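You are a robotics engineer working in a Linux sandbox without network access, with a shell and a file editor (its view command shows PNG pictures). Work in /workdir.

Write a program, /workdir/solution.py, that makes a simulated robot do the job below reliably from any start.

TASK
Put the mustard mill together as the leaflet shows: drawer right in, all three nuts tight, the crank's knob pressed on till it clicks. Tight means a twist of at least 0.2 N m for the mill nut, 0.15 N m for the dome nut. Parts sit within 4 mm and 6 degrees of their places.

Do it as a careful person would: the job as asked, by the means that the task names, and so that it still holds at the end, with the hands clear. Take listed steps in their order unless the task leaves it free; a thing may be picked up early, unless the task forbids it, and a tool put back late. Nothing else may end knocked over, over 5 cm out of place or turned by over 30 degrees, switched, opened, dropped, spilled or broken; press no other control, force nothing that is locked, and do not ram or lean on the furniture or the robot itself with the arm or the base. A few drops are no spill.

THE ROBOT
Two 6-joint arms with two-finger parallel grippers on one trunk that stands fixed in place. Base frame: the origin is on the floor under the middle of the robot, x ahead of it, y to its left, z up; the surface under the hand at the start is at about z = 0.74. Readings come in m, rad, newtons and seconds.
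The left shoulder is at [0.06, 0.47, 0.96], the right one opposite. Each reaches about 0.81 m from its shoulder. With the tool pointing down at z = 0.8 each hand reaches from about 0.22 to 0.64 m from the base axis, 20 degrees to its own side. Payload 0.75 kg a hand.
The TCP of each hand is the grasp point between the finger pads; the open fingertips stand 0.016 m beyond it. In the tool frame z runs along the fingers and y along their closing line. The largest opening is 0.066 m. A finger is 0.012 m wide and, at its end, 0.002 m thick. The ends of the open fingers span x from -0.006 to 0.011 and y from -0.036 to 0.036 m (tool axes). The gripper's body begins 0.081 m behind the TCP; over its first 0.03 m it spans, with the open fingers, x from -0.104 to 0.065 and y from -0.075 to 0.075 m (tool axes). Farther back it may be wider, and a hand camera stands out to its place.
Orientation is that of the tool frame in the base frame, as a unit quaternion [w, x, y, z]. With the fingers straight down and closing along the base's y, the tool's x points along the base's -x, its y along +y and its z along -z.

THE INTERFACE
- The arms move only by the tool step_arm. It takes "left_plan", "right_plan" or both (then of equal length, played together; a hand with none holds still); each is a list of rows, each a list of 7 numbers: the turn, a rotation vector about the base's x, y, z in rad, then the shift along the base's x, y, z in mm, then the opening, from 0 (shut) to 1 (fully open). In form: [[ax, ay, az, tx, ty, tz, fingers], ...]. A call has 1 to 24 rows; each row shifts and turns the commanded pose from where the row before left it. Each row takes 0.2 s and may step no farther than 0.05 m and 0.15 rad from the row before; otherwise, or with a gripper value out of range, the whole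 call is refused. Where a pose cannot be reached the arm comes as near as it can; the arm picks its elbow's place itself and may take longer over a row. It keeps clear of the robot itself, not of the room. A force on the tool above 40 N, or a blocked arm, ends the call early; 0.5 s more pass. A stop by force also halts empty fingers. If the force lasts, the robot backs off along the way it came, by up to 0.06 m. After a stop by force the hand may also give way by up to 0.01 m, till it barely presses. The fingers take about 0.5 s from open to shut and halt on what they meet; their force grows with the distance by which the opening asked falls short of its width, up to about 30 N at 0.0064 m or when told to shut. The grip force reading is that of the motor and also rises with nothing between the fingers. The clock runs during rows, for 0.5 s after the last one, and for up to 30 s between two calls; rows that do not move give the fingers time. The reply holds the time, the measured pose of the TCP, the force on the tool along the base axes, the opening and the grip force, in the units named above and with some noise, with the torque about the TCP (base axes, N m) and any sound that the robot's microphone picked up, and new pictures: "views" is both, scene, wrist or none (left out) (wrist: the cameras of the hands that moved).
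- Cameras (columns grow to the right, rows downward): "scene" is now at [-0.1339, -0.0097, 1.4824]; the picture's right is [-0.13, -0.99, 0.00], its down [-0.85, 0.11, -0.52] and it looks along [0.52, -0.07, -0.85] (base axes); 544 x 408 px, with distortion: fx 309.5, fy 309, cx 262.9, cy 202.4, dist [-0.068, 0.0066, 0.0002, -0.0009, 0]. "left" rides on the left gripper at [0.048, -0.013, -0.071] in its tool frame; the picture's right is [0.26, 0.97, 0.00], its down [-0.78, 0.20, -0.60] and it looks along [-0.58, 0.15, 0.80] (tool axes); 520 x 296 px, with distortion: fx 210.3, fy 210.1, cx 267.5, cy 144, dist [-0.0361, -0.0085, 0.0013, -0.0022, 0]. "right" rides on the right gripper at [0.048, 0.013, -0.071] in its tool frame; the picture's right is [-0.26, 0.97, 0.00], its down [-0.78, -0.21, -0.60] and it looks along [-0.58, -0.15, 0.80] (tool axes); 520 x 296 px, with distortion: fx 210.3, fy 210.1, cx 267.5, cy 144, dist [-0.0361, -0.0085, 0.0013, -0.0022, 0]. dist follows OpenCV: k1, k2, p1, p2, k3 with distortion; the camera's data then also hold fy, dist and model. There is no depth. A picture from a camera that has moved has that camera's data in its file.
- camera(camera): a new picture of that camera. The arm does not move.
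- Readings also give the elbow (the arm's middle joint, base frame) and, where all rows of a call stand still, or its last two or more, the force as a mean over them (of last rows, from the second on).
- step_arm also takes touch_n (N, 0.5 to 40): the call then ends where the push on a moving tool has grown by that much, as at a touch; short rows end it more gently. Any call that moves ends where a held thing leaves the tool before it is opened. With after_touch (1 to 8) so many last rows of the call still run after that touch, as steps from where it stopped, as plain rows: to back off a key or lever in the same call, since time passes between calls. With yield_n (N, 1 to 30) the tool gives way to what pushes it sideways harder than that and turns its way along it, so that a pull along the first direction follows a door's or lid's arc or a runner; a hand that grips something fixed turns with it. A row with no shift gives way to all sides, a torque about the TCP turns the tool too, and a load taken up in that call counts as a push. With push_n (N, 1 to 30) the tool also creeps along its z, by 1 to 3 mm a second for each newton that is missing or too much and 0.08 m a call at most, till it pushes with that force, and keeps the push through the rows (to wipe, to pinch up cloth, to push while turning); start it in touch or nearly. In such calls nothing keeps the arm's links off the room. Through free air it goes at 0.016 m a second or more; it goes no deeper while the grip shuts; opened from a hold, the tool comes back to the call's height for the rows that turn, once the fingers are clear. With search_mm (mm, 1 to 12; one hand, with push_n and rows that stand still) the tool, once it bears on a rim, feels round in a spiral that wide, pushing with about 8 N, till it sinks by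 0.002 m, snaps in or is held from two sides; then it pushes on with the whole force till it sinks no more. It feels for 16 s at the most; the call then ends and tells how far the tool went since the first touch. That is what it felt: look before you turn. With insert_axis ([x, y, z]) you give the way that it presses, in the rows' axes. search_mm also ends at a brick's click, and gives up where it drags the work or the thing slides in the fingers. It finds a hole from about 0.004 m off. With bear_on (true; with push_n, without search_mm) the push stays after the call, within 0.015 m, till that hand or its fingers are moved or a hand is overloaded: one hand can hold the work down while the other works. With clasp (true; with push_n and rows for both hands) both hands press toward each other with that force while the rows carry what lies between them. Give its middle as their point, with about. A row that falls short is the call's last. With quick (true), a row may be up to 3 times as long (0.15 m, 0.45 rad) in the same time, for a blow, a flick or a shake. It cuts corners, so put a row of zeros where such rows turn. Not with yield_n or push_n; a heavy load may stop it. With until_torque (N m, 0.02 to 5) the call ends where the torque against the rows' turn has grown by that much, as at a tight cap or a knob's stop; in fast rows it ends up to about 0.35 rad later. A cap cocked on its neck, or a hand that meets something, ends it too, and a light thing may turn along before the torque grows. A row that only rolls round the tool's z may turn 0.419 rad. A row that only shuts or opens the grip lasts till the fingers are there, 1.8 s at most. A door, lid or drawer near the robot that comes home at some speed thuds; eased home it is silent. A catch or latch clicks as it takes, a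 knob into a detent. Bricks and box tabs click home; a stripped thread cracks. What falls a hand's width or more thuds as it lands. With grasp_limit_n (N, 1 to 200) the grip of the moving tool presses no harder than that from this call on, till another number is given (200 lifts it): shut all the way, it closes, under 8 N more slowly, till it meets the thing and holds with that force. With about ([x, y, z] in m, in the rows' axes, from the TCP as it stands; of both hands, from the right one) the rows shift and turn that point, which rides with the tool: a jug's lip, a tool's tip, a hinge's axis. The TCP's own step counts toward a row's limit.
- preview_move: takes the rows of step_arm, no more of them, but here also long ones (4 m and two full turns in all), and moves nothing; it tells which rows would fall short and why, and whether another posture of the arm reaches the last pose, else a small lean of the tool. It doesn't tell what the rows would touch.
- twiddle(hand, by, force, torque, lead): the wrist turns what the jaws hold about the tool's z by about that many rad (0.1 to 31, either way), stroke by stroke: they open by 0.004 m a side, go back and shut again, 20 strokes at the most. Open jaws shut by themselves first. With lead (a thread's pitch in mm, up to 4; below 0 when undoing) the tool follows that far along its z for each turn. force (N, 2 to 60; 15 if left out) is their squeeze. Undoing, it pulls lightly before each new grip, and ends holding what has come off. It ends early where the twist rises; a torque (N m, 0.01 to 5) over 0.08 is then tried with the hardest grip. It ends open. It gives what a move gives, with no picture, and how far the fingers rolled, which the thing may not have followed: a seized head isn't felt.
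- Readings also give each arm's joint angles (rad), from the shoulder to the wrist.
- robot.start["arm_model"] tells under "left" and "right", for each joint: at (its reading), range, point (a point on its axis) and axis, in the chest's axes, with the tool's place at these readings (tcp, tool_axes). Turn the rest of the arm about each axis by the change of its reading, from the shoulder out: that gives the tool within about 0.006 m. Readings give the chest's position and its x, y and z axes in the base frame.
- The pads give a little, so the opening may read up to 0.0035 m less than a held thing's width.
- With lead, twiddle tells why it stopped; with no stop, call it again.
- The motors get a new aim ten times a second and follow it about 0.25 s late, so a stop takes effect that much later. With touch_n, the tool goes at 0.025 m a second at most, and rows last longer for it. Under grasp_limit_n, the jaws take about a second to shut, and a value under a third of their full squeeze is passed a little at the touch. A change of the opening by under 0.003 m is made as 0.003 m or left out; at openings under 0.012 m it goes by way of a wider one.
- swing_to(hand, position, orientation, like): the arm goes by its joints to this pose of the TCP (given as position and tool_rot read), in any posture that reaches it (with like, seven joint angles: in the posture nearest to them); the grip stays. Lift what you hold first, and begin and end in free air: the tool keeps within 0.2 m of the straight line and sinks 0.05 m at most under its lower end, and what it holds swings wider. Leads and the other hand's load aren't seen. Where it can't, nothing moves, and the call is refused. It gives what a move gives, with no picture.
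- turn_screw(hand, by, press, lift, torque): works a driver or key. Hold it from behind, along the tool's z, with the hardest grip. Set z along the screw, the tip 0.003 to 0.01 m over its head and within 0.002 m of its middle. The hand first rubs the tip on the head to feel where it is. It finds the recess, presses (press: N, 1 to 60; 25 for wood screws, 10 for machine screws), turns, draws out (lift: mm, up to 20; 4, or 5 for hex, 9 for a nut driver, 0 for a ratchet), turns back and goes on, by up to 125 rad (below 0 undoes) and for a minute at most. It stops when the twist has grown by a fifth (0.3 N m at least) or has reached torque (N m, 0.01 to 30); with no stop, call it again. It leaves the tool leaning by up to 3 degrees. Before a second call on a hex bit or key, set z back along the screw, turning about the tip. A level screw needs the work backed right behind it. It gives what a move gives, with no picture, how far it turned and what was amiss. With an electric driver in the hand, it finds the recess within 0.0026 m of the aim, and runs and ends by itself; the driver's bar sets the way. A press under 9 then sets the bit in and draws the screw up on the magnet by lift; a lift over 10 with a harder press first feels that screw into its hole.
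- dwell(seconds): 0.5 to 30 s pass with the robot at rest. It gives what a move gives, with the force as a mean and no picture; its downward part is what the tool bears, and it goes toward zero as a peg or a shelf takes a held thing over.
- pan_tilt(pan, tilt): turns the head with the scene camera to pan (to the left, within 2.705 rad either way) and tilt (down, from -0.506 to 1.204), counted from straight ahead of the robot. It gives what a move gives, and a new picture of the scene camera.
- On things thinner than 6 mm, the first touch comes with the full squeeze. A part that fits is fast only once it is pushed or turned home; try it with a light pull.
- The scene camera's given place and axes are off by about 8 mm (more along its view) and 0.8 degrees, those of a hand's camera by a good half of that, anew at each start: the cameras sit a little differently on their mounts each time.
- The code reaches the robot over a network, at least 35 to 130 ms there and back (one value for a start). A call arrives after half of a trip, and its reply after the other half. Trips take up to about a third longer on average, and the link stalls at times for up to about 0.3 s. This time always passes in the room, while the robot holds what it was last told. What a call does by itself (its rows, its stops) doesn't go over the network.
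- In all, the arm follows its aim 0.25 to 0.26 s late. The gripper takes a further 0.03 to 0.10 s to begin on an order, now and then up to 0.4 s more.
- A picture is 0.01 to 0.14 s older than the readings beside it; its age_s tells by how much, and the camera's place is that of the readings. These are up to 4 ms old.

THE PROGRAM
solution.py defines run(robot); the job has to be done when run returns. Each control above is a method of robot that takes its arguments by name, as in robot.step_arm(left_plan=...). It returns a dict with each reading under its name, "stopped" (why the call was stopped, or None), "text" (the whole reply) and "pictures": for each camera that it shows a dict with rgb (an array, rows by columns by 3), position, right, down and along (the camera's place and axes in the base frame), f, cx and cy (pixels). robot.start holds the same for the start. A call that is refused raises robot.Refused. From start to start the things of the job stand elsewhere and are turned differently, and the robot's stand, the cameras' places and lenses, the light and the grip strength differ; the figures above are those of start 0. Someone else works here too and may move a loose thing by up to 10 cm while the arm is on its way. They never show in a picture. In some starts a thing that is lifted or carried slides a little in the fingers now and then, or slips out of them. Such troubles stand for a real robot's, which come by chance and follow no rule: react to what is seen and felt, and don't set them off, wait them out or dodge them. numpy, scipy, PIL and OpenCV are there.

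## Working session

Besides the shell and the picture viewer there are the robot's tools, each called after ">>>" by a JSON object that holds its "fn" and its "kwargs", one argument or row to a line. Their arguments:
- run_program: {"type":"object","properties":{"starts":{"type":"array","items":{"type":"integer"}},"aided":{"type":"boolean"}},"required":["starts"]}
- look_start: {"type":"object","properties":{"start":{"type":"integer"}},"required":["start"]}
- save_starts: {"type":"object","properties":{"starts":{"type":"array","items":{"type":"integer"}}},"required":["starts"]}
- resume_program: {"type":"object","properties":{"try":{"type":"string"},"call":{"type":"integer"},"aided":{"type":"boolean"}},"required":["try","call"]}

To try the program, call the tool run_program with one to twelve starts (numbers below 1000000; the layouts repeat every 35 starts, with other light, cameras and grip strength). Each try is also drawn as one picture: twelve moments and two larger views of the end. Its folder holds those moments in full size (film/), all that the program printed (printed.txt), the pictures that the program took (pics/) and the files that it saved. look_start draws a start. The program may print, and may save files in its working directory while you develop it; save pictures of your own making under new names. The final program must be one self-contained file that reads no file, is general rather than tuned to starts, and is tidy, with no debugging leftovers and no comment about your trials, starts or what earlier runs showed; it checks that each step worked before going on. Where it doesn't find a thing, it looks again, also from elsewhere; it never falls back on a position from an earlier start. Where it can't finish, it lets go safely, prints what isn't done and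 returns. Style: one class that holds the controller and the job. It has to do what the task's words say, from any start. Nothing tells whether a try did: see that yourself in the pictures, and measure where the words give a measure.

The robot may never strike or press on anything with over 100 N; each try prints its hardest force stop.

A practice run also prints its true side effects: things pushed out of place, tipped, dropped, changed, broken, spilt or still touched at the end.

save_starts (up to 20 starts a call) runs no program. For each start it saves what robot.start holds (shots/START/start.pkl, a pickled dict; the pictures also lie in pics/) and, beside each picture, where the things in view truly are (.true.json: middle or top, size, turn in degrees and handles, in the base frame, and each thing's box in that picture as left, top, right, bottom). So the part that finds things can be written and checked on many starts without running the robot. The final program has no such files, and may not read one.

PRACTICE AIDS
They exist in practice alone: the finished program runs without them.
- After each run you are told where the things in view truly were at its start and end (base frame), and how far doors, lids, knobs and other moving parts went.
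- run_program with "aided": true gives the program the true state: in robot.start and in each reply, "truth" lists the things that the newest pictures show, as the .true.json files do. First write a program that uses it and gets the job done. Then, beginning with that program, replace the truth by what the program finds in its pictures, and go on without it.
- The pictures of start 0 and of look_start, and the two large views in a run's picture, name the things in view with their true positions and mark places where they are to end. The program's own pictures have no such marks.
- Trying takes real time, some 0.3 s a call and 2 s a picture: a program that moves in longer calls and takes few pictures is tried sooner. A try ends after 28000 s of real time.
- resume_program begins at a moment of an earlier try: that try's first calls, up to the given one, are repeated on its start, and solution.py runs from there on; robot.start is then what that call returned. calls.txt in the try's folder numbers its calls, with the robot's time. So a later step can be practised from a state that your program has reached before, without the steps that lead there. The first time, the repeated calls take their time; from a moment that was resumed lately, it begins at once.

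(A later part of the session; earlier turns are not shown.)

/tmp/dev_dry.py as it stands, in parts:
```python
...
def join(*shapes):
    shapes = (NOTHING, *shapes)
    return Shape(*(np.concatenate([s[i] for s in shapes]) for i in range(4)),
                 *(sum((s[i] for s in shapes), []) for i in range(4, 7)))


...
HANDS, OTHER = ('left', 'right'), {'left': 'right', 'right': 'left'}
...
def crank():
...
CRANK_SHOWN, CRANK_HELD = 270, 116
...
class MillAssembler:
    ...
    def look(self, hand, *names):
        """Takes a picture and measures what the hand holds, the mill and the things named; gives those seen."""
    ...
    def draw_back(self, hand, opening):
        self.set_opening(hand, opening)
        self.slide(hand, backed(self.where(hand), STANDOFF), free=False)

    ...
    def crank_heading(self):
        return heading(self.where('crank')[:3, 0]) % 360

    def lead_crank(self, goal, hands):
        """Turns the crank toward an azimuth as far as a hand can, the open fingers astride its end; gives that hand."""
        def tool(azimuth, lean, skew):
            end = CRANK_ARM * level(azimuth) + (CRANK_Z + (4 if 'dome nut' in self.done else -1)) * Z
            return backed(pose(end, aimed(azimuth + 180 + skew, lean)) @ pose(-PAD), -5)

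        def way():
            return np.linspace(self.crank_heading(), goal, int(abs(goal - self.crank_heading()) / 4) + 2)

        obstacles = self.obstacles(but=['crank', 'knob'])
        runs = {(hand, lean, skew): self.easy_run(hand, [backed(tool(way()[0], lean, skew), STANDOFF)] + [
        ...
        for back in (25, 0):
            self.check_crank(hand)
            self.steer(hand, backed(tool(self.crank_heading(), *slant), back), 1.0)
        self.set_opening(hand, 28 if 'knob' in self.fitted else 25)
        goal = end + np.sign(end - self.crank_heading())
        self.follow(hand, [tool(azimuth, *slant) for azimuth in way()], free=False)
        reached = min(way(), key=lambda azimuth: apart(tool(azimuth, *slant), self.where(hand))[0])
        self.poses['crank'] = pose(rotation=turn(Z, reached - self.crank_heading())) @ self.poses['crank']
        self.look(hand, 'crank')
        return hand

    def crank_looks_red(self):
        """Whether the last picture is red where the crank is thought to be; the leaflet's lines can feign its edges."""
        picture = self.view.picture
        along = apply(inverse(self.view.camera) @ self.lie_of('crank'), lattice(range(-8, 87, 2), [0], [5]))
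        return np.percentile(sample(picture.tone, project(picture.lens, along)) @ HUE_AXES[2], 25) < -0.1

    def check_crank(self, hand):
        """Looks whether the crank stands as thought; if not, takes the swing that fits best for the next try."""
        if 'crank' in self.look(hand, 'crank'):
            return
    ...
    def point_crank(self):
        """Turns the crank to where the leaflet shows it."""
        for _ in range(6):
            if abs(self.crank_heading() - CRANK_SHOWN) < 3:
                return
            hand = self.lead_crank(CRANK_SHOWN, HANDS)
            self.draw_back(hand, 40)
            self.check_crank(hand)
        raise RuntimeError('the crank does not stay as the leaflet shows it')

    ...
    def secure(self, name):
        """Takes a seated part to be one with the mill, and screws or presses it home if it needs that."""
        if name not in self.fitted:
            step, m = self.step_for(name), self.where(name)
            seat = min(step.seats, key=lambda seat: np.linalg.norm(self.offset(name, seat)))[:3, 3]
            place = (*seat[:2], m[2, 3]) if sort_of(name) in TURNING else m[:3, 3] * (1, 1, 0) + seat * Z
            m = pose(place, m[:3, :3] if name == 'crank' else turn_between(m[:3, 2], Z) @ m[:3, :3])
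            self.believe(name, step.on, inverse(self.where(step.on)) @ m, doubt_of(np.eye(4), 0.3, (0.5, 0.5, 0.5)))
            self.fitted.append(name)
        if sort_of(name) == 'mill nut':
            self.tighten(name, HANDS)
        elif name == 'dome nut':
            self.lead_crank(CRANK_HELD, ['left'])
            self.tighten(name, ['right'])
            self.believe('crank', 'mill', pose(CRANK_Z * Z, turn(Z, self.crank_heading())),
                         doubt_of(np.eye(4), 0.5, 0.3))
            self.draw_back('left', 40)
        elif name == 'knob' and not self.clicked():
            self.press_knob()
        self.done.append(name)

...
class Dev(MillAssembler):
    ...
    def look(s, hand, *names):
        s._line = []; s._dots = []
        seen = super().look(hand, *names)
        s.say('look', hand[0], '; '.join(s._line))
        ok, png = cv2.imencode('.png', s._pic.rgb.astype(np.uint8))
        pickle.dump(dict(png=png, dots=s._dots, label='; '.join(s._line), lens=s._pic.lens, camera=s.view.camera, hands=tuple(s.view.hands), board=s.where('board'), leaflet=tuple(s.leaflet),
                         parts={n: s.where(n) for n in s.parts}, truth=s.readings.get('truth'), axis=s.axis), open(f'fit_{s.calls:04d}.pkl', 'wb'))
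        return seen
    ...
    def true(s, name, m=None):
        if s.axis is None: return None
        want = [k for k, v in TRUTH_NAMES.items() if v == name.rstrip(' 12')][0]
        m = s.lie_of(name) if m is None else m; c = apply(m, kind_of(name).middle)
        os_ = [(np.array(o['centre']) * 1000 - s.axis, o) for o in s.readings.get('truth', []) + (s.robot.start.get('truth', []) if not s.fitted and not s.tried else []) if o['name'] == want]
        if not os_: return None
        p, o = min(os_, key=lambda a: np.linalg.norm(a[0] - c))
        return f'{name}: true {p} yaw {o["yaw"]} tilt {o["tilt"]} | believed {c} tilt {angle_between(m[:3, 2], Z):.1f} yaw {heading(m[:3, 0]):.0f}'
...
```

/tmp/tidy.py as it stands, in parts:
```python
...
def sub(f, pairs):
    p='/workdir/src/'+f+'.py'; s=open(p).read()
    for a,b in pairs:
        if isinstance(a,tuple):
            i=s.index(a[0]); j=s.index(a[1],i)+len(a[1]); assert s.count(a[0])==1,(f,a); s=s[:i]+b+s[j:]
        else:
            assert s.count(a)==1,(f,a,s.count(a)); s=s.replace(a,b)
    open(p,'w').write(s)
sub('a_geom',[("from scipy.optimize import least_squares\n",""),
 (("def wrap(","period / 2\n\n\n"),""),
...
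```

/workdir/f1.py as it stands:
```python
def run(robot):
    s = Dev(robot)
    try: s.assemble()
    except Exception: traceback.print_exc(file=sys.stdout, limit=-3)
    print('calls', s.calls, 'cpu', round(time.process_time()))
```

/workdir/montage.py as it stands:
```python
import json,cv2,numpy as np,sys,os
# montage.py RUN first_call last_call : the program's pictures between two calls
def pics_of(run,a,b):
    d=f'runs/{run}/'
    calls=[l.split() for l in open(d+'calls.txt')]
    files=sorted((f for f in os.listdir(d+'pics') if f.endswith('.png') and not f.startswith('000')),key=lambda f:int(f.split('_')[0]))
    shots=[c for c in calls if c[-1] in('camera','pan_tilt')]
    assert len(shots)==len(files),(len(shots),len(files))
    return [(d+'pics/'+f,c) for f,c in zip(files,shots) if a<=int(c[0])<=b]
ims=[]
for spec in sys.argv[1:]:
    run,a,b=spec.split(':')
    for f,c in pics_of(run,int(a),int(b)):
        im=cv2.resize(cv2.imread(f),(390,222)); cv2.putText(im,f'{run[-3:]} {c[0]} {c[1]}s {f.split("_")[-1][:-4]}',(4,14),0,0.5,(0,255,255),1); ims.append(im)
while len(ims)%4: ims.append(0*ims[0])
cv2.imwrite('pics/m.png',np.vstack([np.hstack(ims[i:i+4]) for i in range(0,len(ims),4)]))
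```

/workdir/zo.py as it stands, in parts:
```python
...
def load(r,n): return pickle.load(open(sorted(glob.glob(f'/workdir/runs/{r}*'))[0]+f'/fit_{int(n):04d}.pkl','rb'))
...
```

View /workdir/pics/m.png

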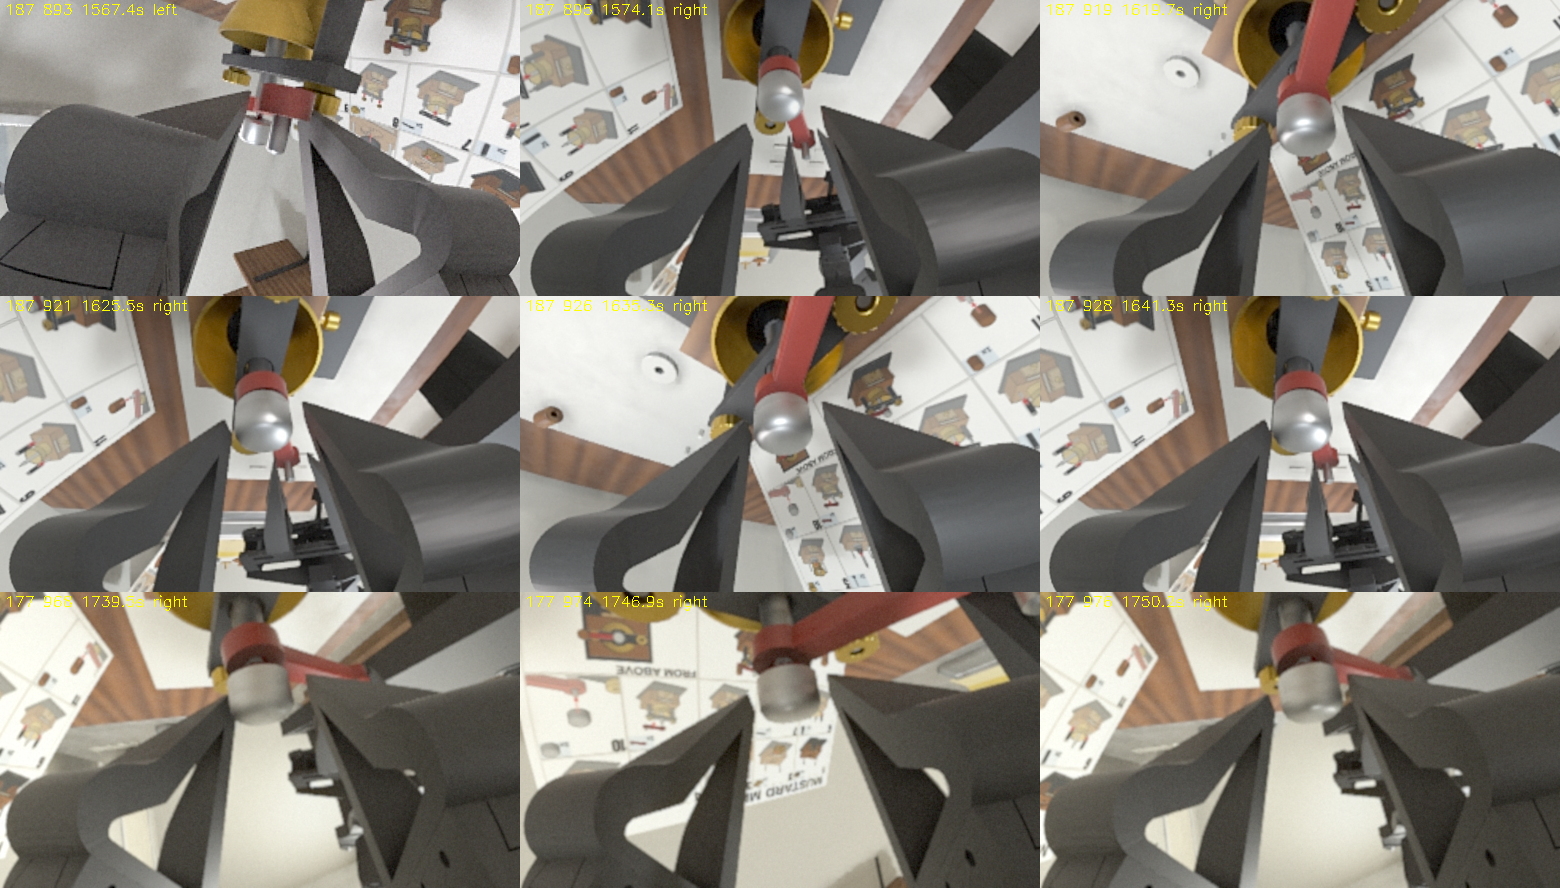

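```bash
cd /workdir; cat src/g_handle.py
```

```text
    # ------------------------------------------------------------ choosing holds

    def burden(self, hand, stations, obstacles, bound=np.inf):
        """How hard it is for the hand to take up these (tool pose, opening); infinite if it can't within the bound."""
        postures = [self.joints_to(hand, tool) for tool, _ in stations]
        cost, rooms = max(map(strain, postures)), np.full(2, np.inf)
        for joints, (_, opening) in zip(postures, stations):
            if cost >= bound or rooms.min() < 1.5:
                return np.inf
            rooms = np.minimum(rooms, self.clearance(hand, joints, gripper(round(opening)), obstacles))
        return cost + 4 * np.exp((1.5 - rooms) / 3).sum() if rooms.min() >= 1.5 else np.inf

    def easiest(self, hand, options, stations_of, obstacles):
        """Of several tool poses the index of the one whose stations are easiest, and its burden."""
        strains = [strain(self.joints_to(hand, tool)) for tool in options]
        best, least = None, np.inf
        for i in np.argsort(strains):
            if strains[i] < least:
                cost = self.burden(hand, stations_of(options[i]), obstacles, least)
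                best, least = (i, cost) if cost < least else (best, least)
        return best, least

    def takings(self, name, lying_at, obstacles, among=None):
        """For each (hand, number of the hold) that can pick the part up: the burden, and the hold on the part."""
        kind_, found = kind_of(name), {}
        lying_at = raised(lying_at, max(-gap(GROUND, apply(inverse(self.where('board')) @ lying_at, kind_.skin)), 0))
        for hand, number in itertools.product(HANDS, range(len(kind_.holds))) if among is None else among:
            hold = kind_.holds[number]
            if np.linalg.norm(kind_.skin - apply(hold.tool, self.arms[hand].lens), axis=1).min() < 20:
                continue  # the camera would touch the part
            twins, opening = [twin @ hold.tool for twin in kind_.twins], min(hold.width + OPEN_TO_TAKE, WIDEST)
            best, cost = self.easiest(hand, [lying_at @ tool for tool in twins], lambda tool: [
                *((backed(tool, back), opening) for back in (0, 15, STANDOFF)), (raised(tool, 25), opening)], obstacles)
            if best is not None:
                found[hand, number] = cost + hold.cost + 3 * self.tried[name, hand, number], twins[best]
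        return found

    def placings(self, name, step, obstacles, among=None):
        """For each (hand, number of the hold) that can bring the part to a seat of the step: the burden and seat."""
        kind_, found, far = kind_of(name), {}, step.clear + HOVER
        seats = [seat @ twin for seat in step.seats for twin in kind_.twins[:len(SPINS)]]
        lane = [pose(out * step.way) for out in np.linspace(far, 0, int(far / 25) + 1, endpoint=False)]
        lane += [pose(rotation=turn(Z, side * step.twist)) for side in (1, -1) if step.twist > 5]
        for hand, number in itertools.product(HANDS, range(len(kind_.holds))) if among is None else among:
            hold = kind_.holds[number]
            opening = min(hold.width + OPEN_TO_LEAVE, WIDEST)
            best, cost = self.easiest(hand, [seat @ hold.tool for seat in seats], lambda tool: [
                *((backed(tool, back), opening) for back in (0, 15, 30, STANDOFF)),
                *((out @ tool, hold.width) for out in lane)], obstacles)
            if best is not None and (hold.firm or not step.gates):
                found[hand, number] = cost, seats[best]
        return found

    def best_carry(self, name, takings, placings, step):
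        return cheapest(Carry(takings[key][0] + cost, name, *key, takings[key][1], seat, step)
                        for key, (cost, seat) in placings.items() if key in takings)

    def free_places(self, name, rest, obstacles):
        """Steps that set a part down on the board where it is in nothing's way; those in reach of both hands first."""
        kind_, (solids, points), board = kind_of(name), obstacles, self.where('board')
        xs, ys = range(BOARD[0] + 30, BOARD[1] - 30, 30), range(-300, 301, 30)
        spots = apply(board, list(itertools.product(xs, ys, [0])))
        room = cKDTree(points * (1, 1, 0)).query(spots)[0]
        if 'drawer' not in [name, *self.fitted]:
            room[np.abs(spots[:, 1]) < 120] = 0
        if name == 'cone' and rest[2, 2] > 0.9 and np.linalg.norm(self.offset(name, board @ CONE_STAND)) > 10:
            yield Step([board @ CONE_STAND], Z, 6, (6,), on='board')
        sideways = np.abs(spots[:, 1] - self.where('base')[1, 3])
        for i in np.argsort(sideways / 4 + spots[:, 0] / 8 - np.minimum(room, 70)):
            for yaw in range(0, 360 // len(kind_.twins), 30) if rest[2, 2] > 0.9 else range(0, 360, 45):
                seat = pose(spots[i], turn(Z, yaw)) @ rest
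                part = apply(seat, kind_.skin)
                if room[i] > 25 and gap(solids, part) > 8 and (apply(inverse(board), part)[:, 0] > BOARD[0]).all() and (
                        cKDTree(part[::5]).query(points[::3], distance_upper_bound=15)[0] > 15).all():
                    yield Step([seat], on='board')

    def plan_aside(self, name, takings, onward, obstacles):
        """The best carry to a free place where an onward hold can take the part, with the cost of both; or None."""
        for rest in kind_of(name).rests[:1 if self.where(name)[2, 2] > 0.9 else 2]:
            options = []
            for step in itertools.islice(self.free_places(name, rest, obstacles), 150):
                further = self.takings(name, step.seats[0], obstacles, onward)
                carry = further and self.best_carry(name, takings, self.placings(name, step, obstacles, takings), step)
                if carry:
                    rest_of_way = min(cost + onward[key][0] for key, (cost, _) in further.items())
                    options.append(carry._replace(cost=carry.cost + rest_of_way))
                if len(options) == 6 or options and step.gates:
                    break
            if options:
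                return cheapest(options)
        return None

    def step_for(self, name):
        """The part's step in the mill's frame, less the seat that its like has taken."""
        step, under = STEPS[sort_of(name)], np.eye(4)
        if step.on == 'crank' and 'crank' in self.fitted:
            under = pose(CRANK_Z * Z, turn(Z, self.crank_heading()))
        taken = [self.where(other)[:3, 3] for other in self.fitted if other != name and sort_of(other) == sort_of(name)]
        return step._replace(seats=[under @ seat for seat in step.seats
                                    if all(np.linalg.norm(seat[:3, 3] - at) > 40 for at in taken)])

    def in_lane(self, name, step, other):
        """Whether another part stands where this one has to pass on its way to the seat."""
        swept = [apply(pose(out * step.way) @ step.seats[0], kind_of(name).skin)
                 for out in np.linspace(0, step.clear + HOVER, 9)]
        return cKDTree(np.concatenate(swept)).query(apply(self.where(other), kind_of(other).skin))[0].min() < 10

    def plan(self, name):
        """The next carry: of the part to its seat, else to where it can be held better, else of what is in its way."""
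        step, place = self.step_for(name), self.where(name)
        loose = sorted(self.parts - {name, *self.fitted}, key=lambda other: min(
            np.linalg.norm(self.offset(other, m)) for m in (place, pose(step.clear * step.way) @ step.seats[0])))
        blocking = [other for other in loose if self.in_lane(name, step, other)]
        near = [other for other in loose if other not in blocking][:4]
        for without in (blocking + more for more in [[], *([other] for other in near), near[:2], near]):
            obstacles = self.obstacles(but=[name, *without])
            takings, placings = self.takings(name, place, obstacles), self.placings(name, step, obstacles)
            carry = self.best_carry(name, takings, placings, step)
            if takings and placings and (not carry or carry.cost > 7):
                carry = cheapest([carry, self.plan_aside(name, takings, placings, obstacles)])
            if carry and not without:
                return carry
            for other in without if carry else []:
                obstacles = self.obstacles(but=[other])
                onward = self.placings(other, self.step_for(other), obstacles)
                carry = self.plan_aside(other, self.takings(other, self.where(other), obstacles), onward, obstacles)
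                if carry:
                    return carry._replace(cost=carry.cost + 20)
        return None

    # ------------------------------------------------------------ picking and placing

    def offset(self, name, seat):
        return self.where(name)[:3, 3] - seat[:3, 3]

    def shortfall(self, name):
        """How far a part is from the nearest of its seats, along its way and across it."""
        step = self.step_for(name)
        offset = min((self.offset(name, seat) for seat in step.seats), key=np.linalg.norm)
        return offset @ step.way, np.linalg.norm(np.cross(offset, step.way))

    def over_seat(self, name):
        return self.shortfall(name)[1] < 20

    def tool_for(self, hand, part):
        """The tool's pose that gives the held part this pose."""
        return part @ inverse(self.poses[self.arms[hand].load])

    def way_out(self, name):
        """The step that would bring a part to where it is now: by its own way if it is in the mill, else from above."""
        step, (along, across) = STEPS[sort_of(name)], self.shortfall(name)
        if across < 9 and -15 < along < step.clear + 5:
            return Step([self.where(name)], step.way, step.clear - along)
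        return Step([self.where(name)], Z, 14)

    def lift(self, hand):
        step = self.way_out(self.arms[hand].load)
        self.slide(hand, pose((step.clear + HOVER) * step.way) @ self.where(hand), free=False)

    def pick(self, carry):
        """Closes in on the part by sight, grips it and lifts it."""
        name, hand, arm, hold = carry.name, carry.hand, self.arms[carry.hand], kind_of(carry.name).holds[carry.number]
        arm.opening = min(hold.width + OPEN_TO_TAKE, WIDEST)
        self.travel(hand, backed(self.where(name) @ carry.taken, STANDOFF))
        upright = pose(kind_of(name).middle, self.where(name)[:3, :3].T)
        self.loosen(name, doubt_of(upright, (0.5, 0.5, 2), (1.5, 1.5, 0.5)))
        for back in (22, 0):
            if name not in self.look(hand, name):
                raise RuntimeError(f'the {name} is not where it was')
            if not back:
                self.slide(hand, backed(self.where(name) @ carry.taken, 5))
            self.steer(hand, backed(self.where(name) @ carry.taken, back), 1.5 if back else 0.7)
        if not self.grip(hand, hold.width):
            raise RuntimeError(f'the grip missed the {name}')
        slip = inverse(self.where(hand)) @ self.where(name) @ carry.taken
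        slip[1, 3] = 0
        self.believe(name, hand, slip @ inverse(hold.tool), adjoint(hold.tool) @ GRIPPED @ adjoint(hold.tool).T)
        arm.load, arm.grip = name, self.width(hand)
        arm.way_back, arm.took_at, arm.returns = self.way_out(name), self.where(hand), 0
        self.lift(hand)
        if name not in self.look(hand):
            raise RuntimeError(f'the {name} is not seen in the hand')

    def post(self, hand, target, across, lean=55, back=90, tools=()):
        """Posts a free hand where its camera sees the target across a direction, clear of the other's tool poses."""
        obstacles, best, least = self.obstacles(hand=OTHER[hand], tools=tools), None, np.inf
        for azimuth, steeper, farther in itertools.product(range(-180, 180, 15), (25, 10, -5, -20), (0, 40, 80)):
            tool = backed(pose(target, aimed(azimuth, lean - steeper)), back + farther)
            joints, eye = self.joints_to(hand, tool), (tool @ self.poses[hand + ' camera'])[:3, 3]
            cost = strain(joints) + (farther + abs(steeper)) / 40 + 5 * (unit(across) @ unit(target - eye)) ** 2
            if cost < least and min(self.clearance(hand, joints, gripper(WIDEST), obstacles)) > 30 and (
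                    (1 - cast(obstacles[0], eye, (target - eye)[None])[0][0]) * np.linalg.norm(target - eye) < 60):
                best, least = tool, cost
        if best is not None:
            self.arms[hand].opening = WIDEST
            self.travel(hand, best)
        return best is not None

    def kept_up(self, seat, step):
        """A seat as it is now: one on the crank swings along with that."""
        return pose(apply(self.where('crank'), (CRANK_ARM, 0, 10)), seat[:3, :3]) if step.on == 'crank' else seat

    def pass_gate(self, name, seat, step, gate, before, watcher):
        """Brings the held part past a gate; where it catches, it feels round for the way in, backs off and tries again.

        Each try starts at another twist, as the shaft may turn along with a crank that bears on it.
        """
        hand, way, across = self.parents[name], step.way, np.cross(Y, step.way)
        depth, halfway = max(gate - 6, -2), max(gate - 3, gate / 2)

        def tool(out, aside, phase):
            twist = pose(rotation=turn(Z, step.twist * np.sin(phase)))
            return self.tool_for(hand, pose(out * way + aside[0] * Y + aside[1] * across) @ seat @ twist)

        for attempt in range(9):
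            aside, phase = level(137.5 * attempt) * np.sqrt(max(attempt - 1, 0)), (0, -0.68, 0.68)[attempt % 3]
            for out, camera in ((8, hand), (5, watcher), (2.5, None)):
                if camera:
                    self.look(camera, *[name] * (camera != hand), *['crank'] * (step.on == 'crank'))
                    seat = self.kept_up(seat, step)
                self.slide(hand, tool(min(gate + out, before), aside, phase), 5, free=before > gate + 20)
                if angle_between(self.where(name)[:3, 2], Z) > 5:
                    raise RuntimeError(f'the {name} lies awry in the hand')
            self.slide(hand, tool(depth, aside, phase), 3, free=False)
            shares = np.linspace(0, 1, 18 + step.twist)[1:]
            spiral = [tool(depth, aside + 1.6 * np.sin(np.pi * s) * level(40 * i), phase + 2 * np.pi * s)
                      for i, s in enumerate(shares)]
            if self.offset(name, seat) @ way > halfway:
                for start in range(0, len(spiral), 9):
                    self.follow(hand, spiral[start:start + 9], free=False)
                    if self.offset(name, seat) @ way < min(depth + 1.5, halfway):
                        break
            if self.offset(name, seat) @ way < halfway:
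                return
            self.slide(hand, tool(min(gate + 13, before), aside, phase), 5, free=False)
        raise RuntimeError(f'the {name} does not go in')

    def place(self, hand, seat, step):
        """Takes the held part to its seat, the other hand watching where it has to fit; gives the hands that see it."""
        name, watcher, before = self.arms[hand].load, hand, np.inf
        self.travel(hand, self.tool_for(hand, pose((step.clear + HOVER) * step.way) @ seat))
        if step.gates:
            tools = [self.tool_for(hand, seat @ pose(rotation=turn(Z, side * step.twist))) for side in (1, -1)]
            target = seat[:3, 3] + (step.gates[-1] + 5) * step.way
            if self.post(OTHER[hand], target, target - self.where(hand + ' camera')[:3, 3],
                         tools=tools + [backed(tools[0], STANDOFF)]):
                watcher = OTHER[hand]
                self.look(watcher, name)
        self.look(hand)
        if step.clear > max(step.gates, default=0) + 5:
            self.steer(hand, self.tool_for(hand, pose((step.clear + 5) * step.way) @ seat), 1.0)
        for gate in step.gates:
            self.pass_gate(name, seat, step, gate, before, watcher)
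            before = gate - 1
        for out in [3] * (before > 7) + [-2]:
            self.slide(hand, self.tool_for(hand, pose(out * step.way) @ self.kept_up(seat, step)), free=False)
        return sorted({hand, watcher})

    def draw_back(self, hand, opening):
        self.set_opening(hand, opening)
        self.slide(hand, backed(self.where(hand), STANDOFF), free=False)

    def let_go(self, hand, on):
        """Opens the fingers a little and draws them back; the part stays on the thing named."""
        arm, name = self.arms[hand], self.arms[hand].load
        self.believe(name, on, inverse(self.where(on)) @ self.where(name),
                     doubt_of(pose(kind_of(name).middle), 1.5, 1.2))
        arm.load = None
        self.draw_back(hand, self.width(hand) + OPEN_TO_LEAVE + 1.5)

    def move(self, carry):
        """Carries a part, and looks whether it has come to rest as planned."""
        name, hand = carry.name, carry.hand
        self.travel(OTHER[hand])
        self.unsure = name
        self.tried[name, hand, carry.number] += 1
        self.pick(carry)
        cameras = self.place(hand, carry.seat, carry.step)
        self.let_go(hand, carry.step.on)
        if name == 'crank' and carry.step.on == 'mill':
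            self.believe(name, 'mill', self.where(name) @ CRANK_DROOP, 3 * CRANK_PLAY + doubt_of(np.eye(4), 0, 1))
        if not [camera for camera in cameras
                if name in self.look(camera, name) and (name != 'crank' or self.crank_looks_red())]:
            raise RuntimeError(f'the {name} is not where it was put')
        self.unsure = None
```

```bash
cd /workdir; cat src/i_find.py; cat t_dry.py
```

```text
    # ------------------------------------------------------------ finding the mill and the parts

    def find_mill(self):
        """Finds the board and the leaflet with the head's camera, then the mill on the board with each hand's."""
        for hand in HANDS:
            self.take_command(hand)
            self.travel(hand)
        for pan, tilt in ((-0.1, 0.85), (-0.4, 0.95), (0.3, 0.95), (0.0, 0.65)):
            picture = picture_of(self.call('pan_tilt', pan=pan, tilt=tilt)['pictures']['scene'])
            board_, contrast = white_sheet(picture, inverse(picture.given), BOARD_TOP,
                                           lattice(range(300, 720, 7), range(-380, 380, 7), [748]), range(-15, 16, 3))
            if contrast > 0.25:
                break
        else:
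            raise RuntimeError('the work board is not to be seen')
        doubt = adjoint(board_) @ doubt_of(np.eye(4), (0.3, 0.3, 2), (12, 12, 4)) @ adjoint(board_).T
        self.believe('base', 'board', inverse(board_), doubt)
        self.believe('scene camera', 'base', picture.given, doubt_of(np.eye(4), 0.6, (5, 5, 8)))
        for name in ('board', 'mill'):
            self.observe('scene', picture, name)
        view, places = inverse(self.where('scene camera')), lattice(range(170, 320, 5), range(-200, 200, 5), [0])
        self.leaflet = moved(LEAFLET, white_sheet(picture, view, SHEET, places, range(-20, 21, 2))[0])
        for hand in HANDS:
            sightings = (seen for seen in self.survey([hand], MILL_SKIN[::40] * (1.2, 1.2, 1), 6, 0) if 'mill' in seen)
            if len(list(itertools.islice(sightings, 2))) < 2:
                raise RuntimeError(f"the {hand} hand's camera does not find the mill")

    def survey(self, hands, spots, most, enough):
        """Takes pictures from above, each of most of the spots not well seen so far; yields what each showed."""
        solids, options = self.obstacles()[0], []
        places = lattice(range(-280, 121, 80), range(-400, 401, 80), [190])
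        places += self.chance.uniform(-20, 20, 3) * (1, 1, 0)
        for hand, place, azimuth, lean in itertools.product(hands, places, range(0, 360, 30), (0, 25)):
            tool = pose(place, aimed(azimuth, lean))
            camera, cost = tool @ self.poses[hand + ' camera'], strain(self.joints_to(hand, tool))
            if cost < 2.5:
                rays = spots - camera[:3, 3]
                ahead = rays @ camera[:3, :3]
                shown = (np.abs(ahead[:, :2]) < ahead[:, 2:] * (1.15, 0.62)).all(1)
                shown &= cast(moved(fingers(WIDEST, grow=3), tool), camera[:3, 3], rays)[0] > 1
                nearness = np.minimum(300 / np.linalg.norm(rays, axis=1), 1)
                options.append((hand, tool, shown * nearness ** 3 * (1 - cost / 10)))
        wanted = np.where(ground_under(spots)[:, 2] < 0, 0.5, 1)
        while options and most:
            hand, tool, worth = options.pop(np.argmax([worth @ wanted for _, _, worth in options]))
            if worth @ wanted < enough:
                return
            if self.burden(hand, [(backed(tool, -25), WIDEST)], self.obstacles()) == np.inf:
                continue
            with_other_hand = self.obstacles(hand=OTHER[hand])
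            if min(self.clearance(hand, self.joints_to(hand, tool), gripper(WIDEST), with_other_hand)) < 60:
                self.travel(OTHER[hand])
            self.arms[hand].opening = WIDEST
            self.travel(hand, tool)
            seen = self.look(hand)
            eye = self.where(hand + ' camera')[:3, 3]
            rays = spots - eye
            wanted = wanted * (1 - 0.7 * worth * ((1 - cast(solids, eye, rays)[0]) * np.linalg.norm(rays, axis=1) < 25))
            options = [option for option in options if apart(option[1], tool)[0] > 90]
            most -= 1
            yield seen

    def lie_of(self, name):
        """A part's pose over the board."""
        return inverse(self.where('board')) @ self.where(name)

    def best_find(self, name, guesses, studies, sway=None):
        furniture, sort = moved(self.furniture([name]), inverse(self.where('board'))), sort_of(name)
        sways = [sway or (10 if sort == 'crank' or 0.1 < abs(m[2, 2]) < 0.9 else 0.5) for m in guesses]
        finds = [refined(sort, m, tilt, studies, furniture) for m, tilt in zip(guesses, sways)]
        sole = moved(UNDER_SOLE, inverse(self.where('board')))
        finds = [find if gap(sole, apply(find.pose, kind_of(name).skin)) > 0 else find._replace(score=0)
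                 for find in finds]
        self.note_finds(name, finds)
        return max(finds, key=lambda find: find.score, default=Find(0, None, None))

    def search(self, names, region, lasts):
        """Surveys a region and takes each part to be where it fits best, the plain cases first; gives the scores."""
        spots = lattice(np.arange(*region[:2], 35) + 10, np.arange(*region[2:], 35) + 10, [10])
        views = [self.view for _ in self.survey(HANDS, spots, 16, 4)]
        studies, scores = [study_of(view, moved(self.furniture(), inverse(self.where('board')))) for view in views], {}
        for least, name in itertools.product((0.9, 0.5), names):
            if name not in scores and studies:
                guesses = [lasts[name]] if name in lasts else []
                for rests in (kind_of(name).rests, kind_of(name).falls * (name in lasts)):
                    guesses += itertools.islice(proposals(sort_of(name), rests, studies, region), 7)
                find = self.best_find(name, guesses, studies)
                if find.score > least:
                    scores[name] = find.score
                    self.parts.add(name)
                    self.believe(name, 'board', find.pose, find.doubt + doubt_of(pose(kind_of(name).middle), 1, 1))
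                    for study in studies:
                        take_in(study, moved(bare(kind_of(name).shape), find.pose))
        return scores

    def snags(self, name, studies):
        """Where a part seems most to have stayed on the way to its seat; the crank may hang there at any slant."""
        step = self.step_for(name)
        if name == 'crank':
            step = step._replace(seats=[pose(CRANK_Z * Z, turn(Z, azimuth) @ turn(Y, droop))
                                        for azimuth in range(0, 360, 6) for droop in range(0, 61, 10)])
        over = inverse(self.where('board'))
        poses = [over @ pose(out * step.way) @ seat for seat in step.seats for out in np.arange(0, step.clear + 1, 4)]
        return [poses[i] for i in np.argsort(-colour_score(sort_of(name), poses, studies))[:6]]

    def close_views(self, name):
        """Takes pictures of a part from nearby, from two sides."""
        target, across, views = apply(self.where(name), kind_of(name).middle), self.where(name)[:3, 1], []
        for _ in range(2):
            for hand in sorted(HANDS, key=lambda hand: np.linalg.norm(self.where(hand + ' shoulder')[:3, 3] - target)):
                self.travel(OTHER[hand])
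                if self.post(hand, target, across, 25, 50):
                    self.look(hand)
                    views.append(self.view)
                    across = (target - self.where(hand + ' camera')[:3, 3]) * (1, 1, 0)
                    break
        return views

    def inspect(self, name):
        """Looks closely at where a part is thought to be, and settles how it lies or that it is still missing."""
        self.parts.add(name)
        self.unsure = name
        views = self.close_views(name)
        self.unsure = None
        if not views:
            return
        middle, m = kind_of(name).middle, self.lie_of(name)
        studies = [study_of(view, moved(self.furniture([name]), inverse(self.where('board')))) for view in views]
        flat = m @ turned_about(middle, turn_between(Z, m[2, :3])) if m[2, 2] > 0.8 else m
        guesses = [m, flat] + [flat @ turned_about(middle, turn(axis, 15)) for axis in (X, -X, Y, -Y)]
        if self.over_seat(name):
            guesses += self.snags(name, studies)
        finds = [self.best_find(name, guesses, studies, 6)]
        if sort_of(name) in ('knob', *THREADS) and finds[0].pose[2, 2] < 0.8:
            finds.append(self.best_find(name, [finds[0].pose @ turned_about(middle, turn(Y, 180))], studies, 6))
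            self.note('HOLE', [(f.score, hole_shown(f.pose, views)) for f in finds])
            finds.sort(key=lambda find: -find.score - 3 * hole_shown(find.pose, views) * (name == 'knob'))
        find = self.best_find(name, [finds[0].pose], studies, 3)
        if find.score > 0.7:
            self.believe(name, 'board', find.pose, find.doubt + doubt_of(pose(middle), 1, 1))
        else:
            self.parts.remove(name)

    def find_parts(self):
        """Searches for missing parts: on the mill or round where they were last, then all over the table."""
        lasts = {name: self.lie_of(name) for name in PARTS if name in self.poses}
        for name in lasts:
            if name not in self.parts and self.over_seat(name):
                self.inspect(name)
        for attempt in range(5):
            missing, region = [name for name in PARTS if name not in self.parts], SEARCHED
            if not missing:
                return
            if attempt < 2 and all(name in self.poses for name in missing):
                places = np.array([apply(lasts.get(name, self.lie_of(name)), kind_of(name).middle)[:2]
                                   for name in missing])
                region = np.stack([places.min(0) - 125, places.max(0) + 125], 1).ravel()
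            for name, score in self.search(missing, region, lasts).items():
                plain = score > 1 and name not in ('crank', 'bridge') and abs(self.poses[name][2, 2]) > 0.99
                if not plain:
                    self.inspect(name)
        if len(self.parts) < len(PARTS):
            raise RuntimeError(f"the {' and the '.join(sorted(set(PARTS) - self.parts))} cannot be found")

import sys; ks=list(map(int,sys.argv[1:])); sys.argv[0]='y'; exec(open('/workdir/t_plan.py').read())
Dev0=Dev
class Refused(Exception): pass
R.Refused=Refused; R.dwell=lambda s,**k: {}
class Dev(Dev0):
    ev=None; worst=0; rows=0
    def say(s,*a):
        if a[0] in ('TROUBLE',) and len([e for e in s.ev if 'TROUBLE' in e])<2: s.ev.append(' '.join(map(str,(*a,s.unsure))))
        if a[0]=='friction': s.ev.append(f'arc {a[1][0]}{a[2]}:{a[3]-a[4]}')
        if a[0]=='PLAN' and a[1]=='crank': s.ev.append(f'CRANK {a[2][0]} {a[3]} {a[5]}'.replace('cost ','').replace(' lean ','/').replace(' az',''))
        if a[0]=='LEAD': s.ev.append(f'lead {a[1][0][0]}{a[1][1]},{a[1][2]}:{a[2]:.0f}/{a[3]}')
        if a[0]=='PRESS': s.ev.append(f'press {a[2][0]}{a[3]}:{a[1]:.1f}')
        if a[0]=='post' and not a[1]: s.ev.append('nopost '+str(s.unsure))
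    def checkpoint(s,t): pass
    def find_mill(s): pass
    def find_parts(s):
        for n in PARTS: s.parts.add(n)
    def take_command(s,h): pass
    def drive(s,hand,path,free=True,force=(0,0,0)):
        s.arms[hand].joints=np.array(path[-1]); s.poses[hand+' joints']=tool_at(path[-1]); s.rows+=len(path)
        for q in path:
            if ((q<LIMITS[:,0])|(q>LIMITS[:,1])).any(): s.ev.append(f'LIMIT {s.unsure} {q}'); break
        if force[2]<-10: s.sounds.append('snap')
        s.readings['stopped']=None
    def set_opening(s,hand,o):
        s.arms[hand].opening=o; s.readings[hand+'_gripper_width']=min(o,66)/1000
    def grip(s,hand,w): s.set_opening(hand,w); return True
    def crank_looks_red(s): return True
    def look(s,hand,*names): return {s.arms[hand].load,'mill',*names}
    def twist_after(s,hand,name,tools):
        s.follow(hand,tools); 
        if s.width(hand)>30: return 0
        s.poses[name][2,3]=THREADS[sort_of(name)][0]; return 1
for k in ks:
    t0=time.time(); s=setup(k); s.ev=[]
    import io
    b=io.StringIO()
    with contextlib.redirect_stdout(b): s.assemble()
    print(k,s.axis[:2].astype(int),s.rows,'|'.join(s.ev),f'{time.time()-t0:.0f}s',b.getvalue().replace('The mustard mill is put together.','OK').strip().split('\n')[-1][:100],flush=True)
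```

```bash
cd /workdir; cat > /tmp/m5.py <<'E'
import sys,cv2,numpy as np,glob,itertools,json
exec(open('/workdir/montage.py').read().split("ims=[]")[0])
C=np.array([[0.26,0.97,0],[-0.78,0.20,-0.60],[-0.58,0.15,0.80]]).T; u,_,v=np.linalg.svd(C); C=u@v; c0=np.array([48,-13,-71.])
def tool(f):
    j=json.load(open(f[:-4]+'.json'))
    R=np.array([j['right'],j['down'],j['along']]).T@C.T; p=np.array(j['position'])*1000-R@c0
    return R,p+R@[4.5,0,8]
for d in sorted(glob.glob('runs/058_*')):
    run=d[5:]
    k=int(run[9:])%35
    T=json.load(open(glob.glob(f'shots/{k}/pics/*scene.true.json')[0])); T=T if isinstance(T,list) else T['things']
    ax=[np.array(o['centre'])*1000+[28,0,0] for o in T if 'body' in o['name']][0]
    P=pics_of(run,0,99999)
    groups=[list(g) for k,g in itertools.groupby(enumerate(P),key=lambda e:e[1][0].split('_')[-1])]
    g=[g for g in groups if len(g)>=24 and g[0][1][0].endswith('right.png')][-1]
    out=[]
    for i in (g[0][0]-2,g[0][0]-1):
        R,p=tool(P[i][0]); q=p-ax
        az=np.degrees(np.arctan2(q[1],q[0]))
        out.append(f'az {az:.0f} r {np.hypot(*q[:2]):.0f} z {p[2]-901:.0f} lean {np.degrees(np.arccos(-R[2,2])):.0f} skew {(np.degrees(np.arctan2(R[1,2],R[0,2]))-az)%360-180:.0f} roll {np.degrees(np.arcsin(R[2,1])):.0f}')
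    print(run,' | '.join(out))
E
python3 /tmp/m5.py
```

```text
058_start175 az 156 r 92 z 10 lean 42 skew 6 roll -2 | az 109 r 77 z 2 lean 45 skew 5 roll -4
058_start176 az 133 r 99 z 10 lean 71 skew -8 roll -3 | az 128 r 77 z -2 lean 71 skew -14 roll -3
058_start177 az 178 r 86 z 11 lean 58 skew -20 roll 0 | az 157 r 68 z 4 lean 57 skew -24 roll -1
058_start179 az 179 r 98 z 20 lean 47 skew -8 roll 0 | az 120 r 74 z -5 lean 44 skew -4 roll 2
058_start180 az -179 r 92 z 15 lean 45 skew 1 roll -1 | az 115 r 74 z -4 lean 44 skew 0 roll -1
058_start181 az 124 r 90 z 18 lean 47 skew -4 roll -2 | az 122 r 71 z 2 lean 47 skew -5 roll -1
058_start183 az 177 r 104 z 23 lean 47 skew -17 roll -2 | az 121 r 75 z -3 lean 45 skew -2 roll 2
058_start187 az 127 r 99 z 12 lean 72 skew -18 roll 2 | az 134 r 77 z 8 lean 73 skew -19 roll 2
058_start188 az 146 r 104 z 10 lean 71 skew 2 roll 0 | az 123 r 77 z 2 lean 71 skew -10 roll -1
058_start189 az 115 r 92 z 11 lean 43 skew 1 roll 4 | az 121 r 74 z -3 lean 44 skew -2 roll 4
058_start201 az 178 r 90 z 18 lean 46 skew -9 roll 8 | az 119 r 75 z -7 lean 42 skew -19 roll 7
058_start206 az 111 r 96 z 11 lean 58 skew 0 roll -3 | az 117 r 75 z -4 lean 58 skew 0 roll -3
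```

```bash
cd /workdir; cat > /tmp/p18.py <<'E'
exec(open('/tmp/tidy.py').read().split("sub('a_geom'")[0])
sub('h_screw',[
('''        """Turns the crank toward an azimuth as far as a hand can, the open fingers astride its end; gives that hand."""
''','''        """Turns the crank toward an azimuth as far as a hand can, the open fingers astride its end.

        Gives that hand, and by how many degrees it stands skew to the crank.
        """
'''),
('''        self.look(hand, 'crank')
        return hand
''','''        self.look(hand, 'crank')
        return hand, abs(slant[1])

    def hold_crank(self):
        """Leaves the left hand astride the crank's end; it is set anew if it stands too skew or has stopped short."""
        for attempt in range(4):
            hand, skew = self.lead_crank(CRANK_HELD + 2 * attempt, ['left'] if self.crank_heading() < 150 else HANDS)
            if hand == 'left' and skew < 20 and abs(self.crank_heading() - CRANK_HELD) < 20:
                return
            self.draw_back(hand, 40)
        self.lead_crank(CRANK_HELD, ['left'])
'''),
('''        """Turns the crank to where the leaflet shows it."""
        for _ in range(6):
            if abs(self.crank_heading() - CRANK_SHOWN) < 3:
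                return
            hand = self.lead_crank(CRANK_SHOWN, HANDS)
''','''        """Turns the crank to where the leaflet shows it; the fingers go farther by its play between them."""
        for _ in range(6):
            short = CRANK_SHOWN - self.crank_heading()
            if abs(short) < 2.5:
                return
            hand = self.lead_crank(CRANK_SHOWN + 1.5 * np.sign(short), HANDS)[0]
'''),
])
sub('j_job',[("""            self.lead_crank(CRANK_HELD, ['left'])
""","""            self.hold_crank()
""")])
E
python3 /tmp/p18.py; diff -r old/src_v17 src; cat src/[a-k]*_*.py x_dev.py f1.py > /tmp/dev_dry.py; (BUILD=/tmp/dev_dry.py OMP_NUM_THREADS=1 timeout 560 python3 t_dry.py 2 11 12 16 20 0 1 3 4 5 6 7 8 9 10 13 14 > /tmp/fa.txt &  BUILD=/tmp/dev_dry.py OMP_NUM_THREADS=1 timeout 560 python3 t_dry.py 31 32 26 29 24 15 17 18 19 21 22 23 25 27 28 30 33 34 > /tmp/fb.txt; wait); cat /tmp/fa.txt /tmp/fb.txt | sed 's/\] [0-9]* .*CRANK/] CRANK/' | cut -c1-230
```

```text
diff -r old/src_v17/h_screw.py src/h_screw.py
97c97,100
<         """Turns the crank toward an azimuth as far as a hand can, the open fingers astride its end; gives that hand."""
---
>         """Turns the crank toward an azimuth as far as a hand can, the open fingers astride its end.
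> 
>         Gives that hand, and by how many degrees it stands skew to the crank.
>         """
126c129,138
<         return hand
---
>         return hand, abs(slant[1])
> 
>     def hold_crank(self):
>         """Leaves the left hand astride the crank's end; it is set anew if it stands too skew or has stopped short."""
>         for attempt in range(4):
>             hand, skew = self.lead_crank(CRANK_HELD + 2 * attempt, ['left'] if self.crank_heading() < 150 else HANDS)
>             if hand == 'left' and skew < 20 and abs(self.crank_heading() - CRANK_HELD) < 20:
>                 return
>             self.draw_back(hand, 40)
>         self.lead_crank(CRANK_HELD, ['left'])
146c158
<         """Turns the crank to where the leaflet shows it."""
---
>         """Turns the crank to where the leaflet shows it; the fingers go farther by its play between them."""
148c160,161
<             if abs(self.crank_heading() - CRANK_SHOWN) < 3:
---
>             short = CRANK_SHOWN - self.crank_heading()
>             if abs(short) < 2.5:
150c163
<             hand = self.lead_crank(CRANK_SHOWN, HANDS)
---
>             hand = self.lead_crank(CRANK_SHOWN + 1.5 * np.sign(short), HANDS)[0]
diff -r old/src_v17/j_job.py src/j_job.py
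22c22
<             self.lead_crank(CRANK_HELD, ['left'])
---
>             self.hold_crank()
2 [ 510 -117] CRANK r mill 6.3 pick 120/25 place 20/25|lead r45,30:16/15|lead l45,0:3/2|arc r45:90|lead r45,30:18/40|lead r70,30:16/24|lead r45,0:11/10|lead r58,0:4/3|lead r58,0:4/3|lead r58,0:4/3|TROUBLE the crank does not stay a
11 [ 510 -117] CRANK r mill 6.3 pick 120/25 place 20/25|lead r45,30:16/15|lead l45,0:3/2|arc r45:90|lead r45,30:18/40|lead r70,30:16/24|lead r45,0:11/10|lead r58,0:4/3|lead r58,0:4/3|lead r58,0:4/3|TROUBLE the crank does not stay 
12 [ 510 -117] CRANK r mill 6.3 pick -60/25 place 20/25|lead r45,30:16/15|lead l45,0:3/2|arc r45:90|lead r45,30:18/40|lead r70,30:16/24|lead r45,0:11/10|lead r58,0:4/3|lead r58,0:4/3|lead r58,0:4/3|TROUBLE the crank does not stay 
16 [ 510 -167] CRANK r mill 5.9 pick -62/0 place 0/0|lead r58,30:14/13|lead l58,0:3/2|arc r0:120|lead r45,30:17/40|lead r70,30:16/25|lead r45,0:12/11|lead r58,0:4/3|lead r58,0:4/3|lead r58,0:4/3|TROUBLE the crank does not stay as 
20 [ 410 -167] CRANK r mill 5.0 pick -37/0 place 0/0|lead r58,15:16/15|lead l45,0:3/2|arc r30:130|lead r45,15:22/40|lead r70,15:13/20|lead r45,0:10/9|lead r58,0:4/3|lead r58,0:4/3|lead r58,0:4/3|TROUBLE the crank does not stay as 
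0 [510 -67] CRANK l mill 10.0 pick 77/45 place -50/45|lead l45,0:13/12|arc r50:95|lead l45,0:18/41|lead r45,-30:18/25|lead r45,0:10/9|lead r58,0:4/3|lead r58,0:4/3|lead r58,0:4/3|TROUBLE the crank does not stay as the leaflet show
1 [560 -17] CRANK l mill 7.9 pick -60/52 place -40/52|lead l70,15:4/3|arc r50:85|lead l45,0:19/40|lead r45,0:24/23|lead r58,0:4/3|lead r58,0:4/3|lead r58,0:4/3|lead r58,0:4/3|TROUBLE the crank does not stay as the leaflet shows it
3 [510 -67] CRANK r mill 7.0 pick 120/38 place 20/38|lead l45,0:16/15|arc r50:95|lead l45,0:18/41|lead r45,-30:18/25|lead r45,0:10/9|lead r58,0:4/3|lead r58,0:4/3|lead r58,0:4/3|TROUBLE the crank does not stay as the leaflet shows
4 [560 -17] CRANK l mill 8.9 pick 33/52 place -40/52|lead l45,0:16/15|arc r50:70|lead l45,0:20/41|lead r45,0:24/23|lead r58,0:4/3|lead r58,0:4/3|lead r58,0:4/3|lead r58,0:4/3|TROUBLE the crank does not stay as the leaflet shows it
5 [560 -17] CRANK l mill 8.1 pick -29/52 place -40/52|lead l45,0:16/15|arc r50:70|lead l45,0:20/41|lead r45,0:24/23|lead r58,0:4/3|lead r58,0:4/3|lead r58,0:4/3|lead r58,0:4/3|TROUBLE the crank does not stay as the leaflet shows i
6 [ 460 -117] CRANK l mill 9.6 pick 61/47 place -60/52|lead l45,0:11/10|arc r45:110|lead r45,30:20/41|lead r70,30:16/23|lead r45,0:10/9|lead r58,0:4/3|lead r58,0:4/3|lead r58,0:4/3|TROUBLE the crank does not stay as the leaflet sh
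7 [510 -17] CRANK l mill 7.0 pick -177/45 place -50/45|lead l45,0:14/13|arc r50:85|lead l45,0:22/41|lead r45,0:22/21|lead r58,0:4/3|lead r58,0:4/3|lead r58,0:4/3|lead r58,0:4/3|TROUBLE the crank does not stay as the leaflet shows 
8 [560 -17] CRANK l mill 6.8 pick 123/48 place -40/52|lead l45,0:16/15|arc r50:70|lead l45,0:20/41|lead r45,0:24/23|lead r58,0:4/3|lead r58,0:4/3|lead r58,0:4/3|lead r58,0:4/3|TROUBLE the crank does not stay as the leaflet shows i
31 [ 510 -167] CRANK r mill 5.2 pick 42/40 place 80/45|lead l58,30:4/3|lead l45,0:3/2|arc r45:95|lead r45,30:17/40|lead r70,30:16/25|lead r45,0:12/11|lead r58,0:4/3|lead r58,0:4/3|lead r58,0:4/3|TROUBLE the crank does not stay as 
32 [460 -17] CRANK l mill 6.1 pick 53/34 place -40/38|lead l70,15:4/3|arc r25:125|lead l45,0:22/40|lead r45,-30:15/20|lead r45,0:8/7|lead r58,0:4/3|lead r58,0:4/3|lead r58,0:4/3|TROUBLE the crank does not stay as the leaflet shows
26 [560 -67] CRANK r mill 8.5 pick 120/38 place 20/38|lead l45,0:16/15|arc r50:80|lead l45,0:17/41|lead r45,0:27/26|press r[30, 25]:3.8 33s OK
29 [560 -67] CRANK r mill 8.1 pick 120/38 place 20/38|lead l45,0:16/15|arc r50:80|lead l45,0:17/41|lead r45,0:27/26|lead r58,0:4/3|lead r58,0:4/3|lead r58,0:4/3|lead r58,0:4/3|TROUBLE the crank does not stay as the leaflet shows i
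24 [510 -67] CRANK r mill 6.8 pick 120/38 place 20/38|lead l45,0:16/15|arc r50:95|lead l45,0:18/41|lead r45,-30:18/25|lead r45,0:10/9|lead r58,0:4/3|lead r58,0:4/3|lead r58,0:4/3|TROUBLE the crank does not stay as the leaflet show
15 [560 -17] CRANK l mill 6.5 pick -6/52 place -40/52|lead l70,15:4/3|arc r50:85|lead l45,0:19/40|lead r45,0:24/23|lead r58,0:4/3|lead r58,0:4/3|lead r58,0:4/3|lead r58,0:4/3|TROUBLE the crank does not stay as the leaflet shows it
17 [560 -17] CRANK l mill 10.1 pick -158/45 place -40/45|lead l45,0:16/15|arc r50:70|lead l45,0:20/41|lead r45,0:24/23|lead r58,0:4/3|lead r58,0:4/3|lead r58,0:4/3|lead r58,0:4/3|TROUBLE the crank does not stay as the leaflet show
18 [560 -17] CRANK l mill 5.3 pick 60/52 place -40/52|lead l45,0:16/15|arc r50:70|lead l45,0:20/41|lead r45,0:24/23|lead r58,0:4/3|lead r58,0:4/3|lead r58,0:4/3|lead r58,0:4/3|TROUBLE the crank does not stay as the leaflet shows i
19 [560 -17] CRANK l mill 5.9 pick -33/57 place -40/52|lead l70,15:4/3|arc r50:85|lead l45,0:19/40|lead r45,0:24/23|lead r58,0:4/3|lead r58,0:4/3|lead r58,0:4/3|lead r58,0:4/3|TROUBLE the crank does not stay as the leaflet shows i
21 [560 -17] CRANK l mill 9.6 pick 34/52 place -40/52|lead l45,0:16/15|arc r50:70|lead l45,0:20/41|lead r45,0:24/23|lead r58,0:4/3|lead r58,0:4/3|lead r58,0:4/3|lead r58,0:4/3|TROUBLE the crank does not stay as the leaflet shows i
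22 [560 -17] CRANK l mill 8.9 pick -5/47 place -40/52|lead l45,0:16/15|arc r50:70|lead l45,0:20/41|lead r45,0:24/23|lead r58,0:4/3|lead r58,0:4/3|lead r58,0:4/3|lead r58,0:4/3|TROUBLE the crank does not stay as the leaflet shows i
23 [560 -17] CRANK l mill 9.2 pick 28/45 place -40/52|lead l45,0:16/15|arc r50:70|lead l45,0:20/41|lead r45,0:24/23|lead r58,0:4/3|lead r58,0:4/3|lead r58,0:4/3|lead r58,0:4/3|TROUBLE the crank does not stay as the leaflet shows i
25 [560 -17] CRANK l mill 11.1 pick -124/45 place -40/45|lead l70,15:4/3|arc r50:85|lead l45,0:19/40|lead r45,0:24/23|lead r58,0:4/3|lead r58,0:4/3|lead r58,0:4/3|lead r58,0:4/3|TROUBLE the crank does not stay as the leaflet shows
27 [560 -17] CRANK l mill 8.0 pick 70/52 place -40/52|lead l45,0:16/15|arc r50:70|lead l45,0:20/41|lead r45,0:24/23|lead r58,0:4/3|lead r58,0:4/3|lead r58,0:4/3|lead r58,0:4/3|TROUBLE the crank does not stay as the leaflet shows i
28 [560 -17] CRANK l mill 6.9 pick 57/50 place -40/45|lead l45,0:16/15|arc r50:70|lead l45,0:20/41|lead r45,0:24/23|lead r58,0:4/3|lead r58,0:4/3|lead r58,0:4/3|lead r58,0:4/3|TROUBLE the crank does not stay as the leaflet shows i
```

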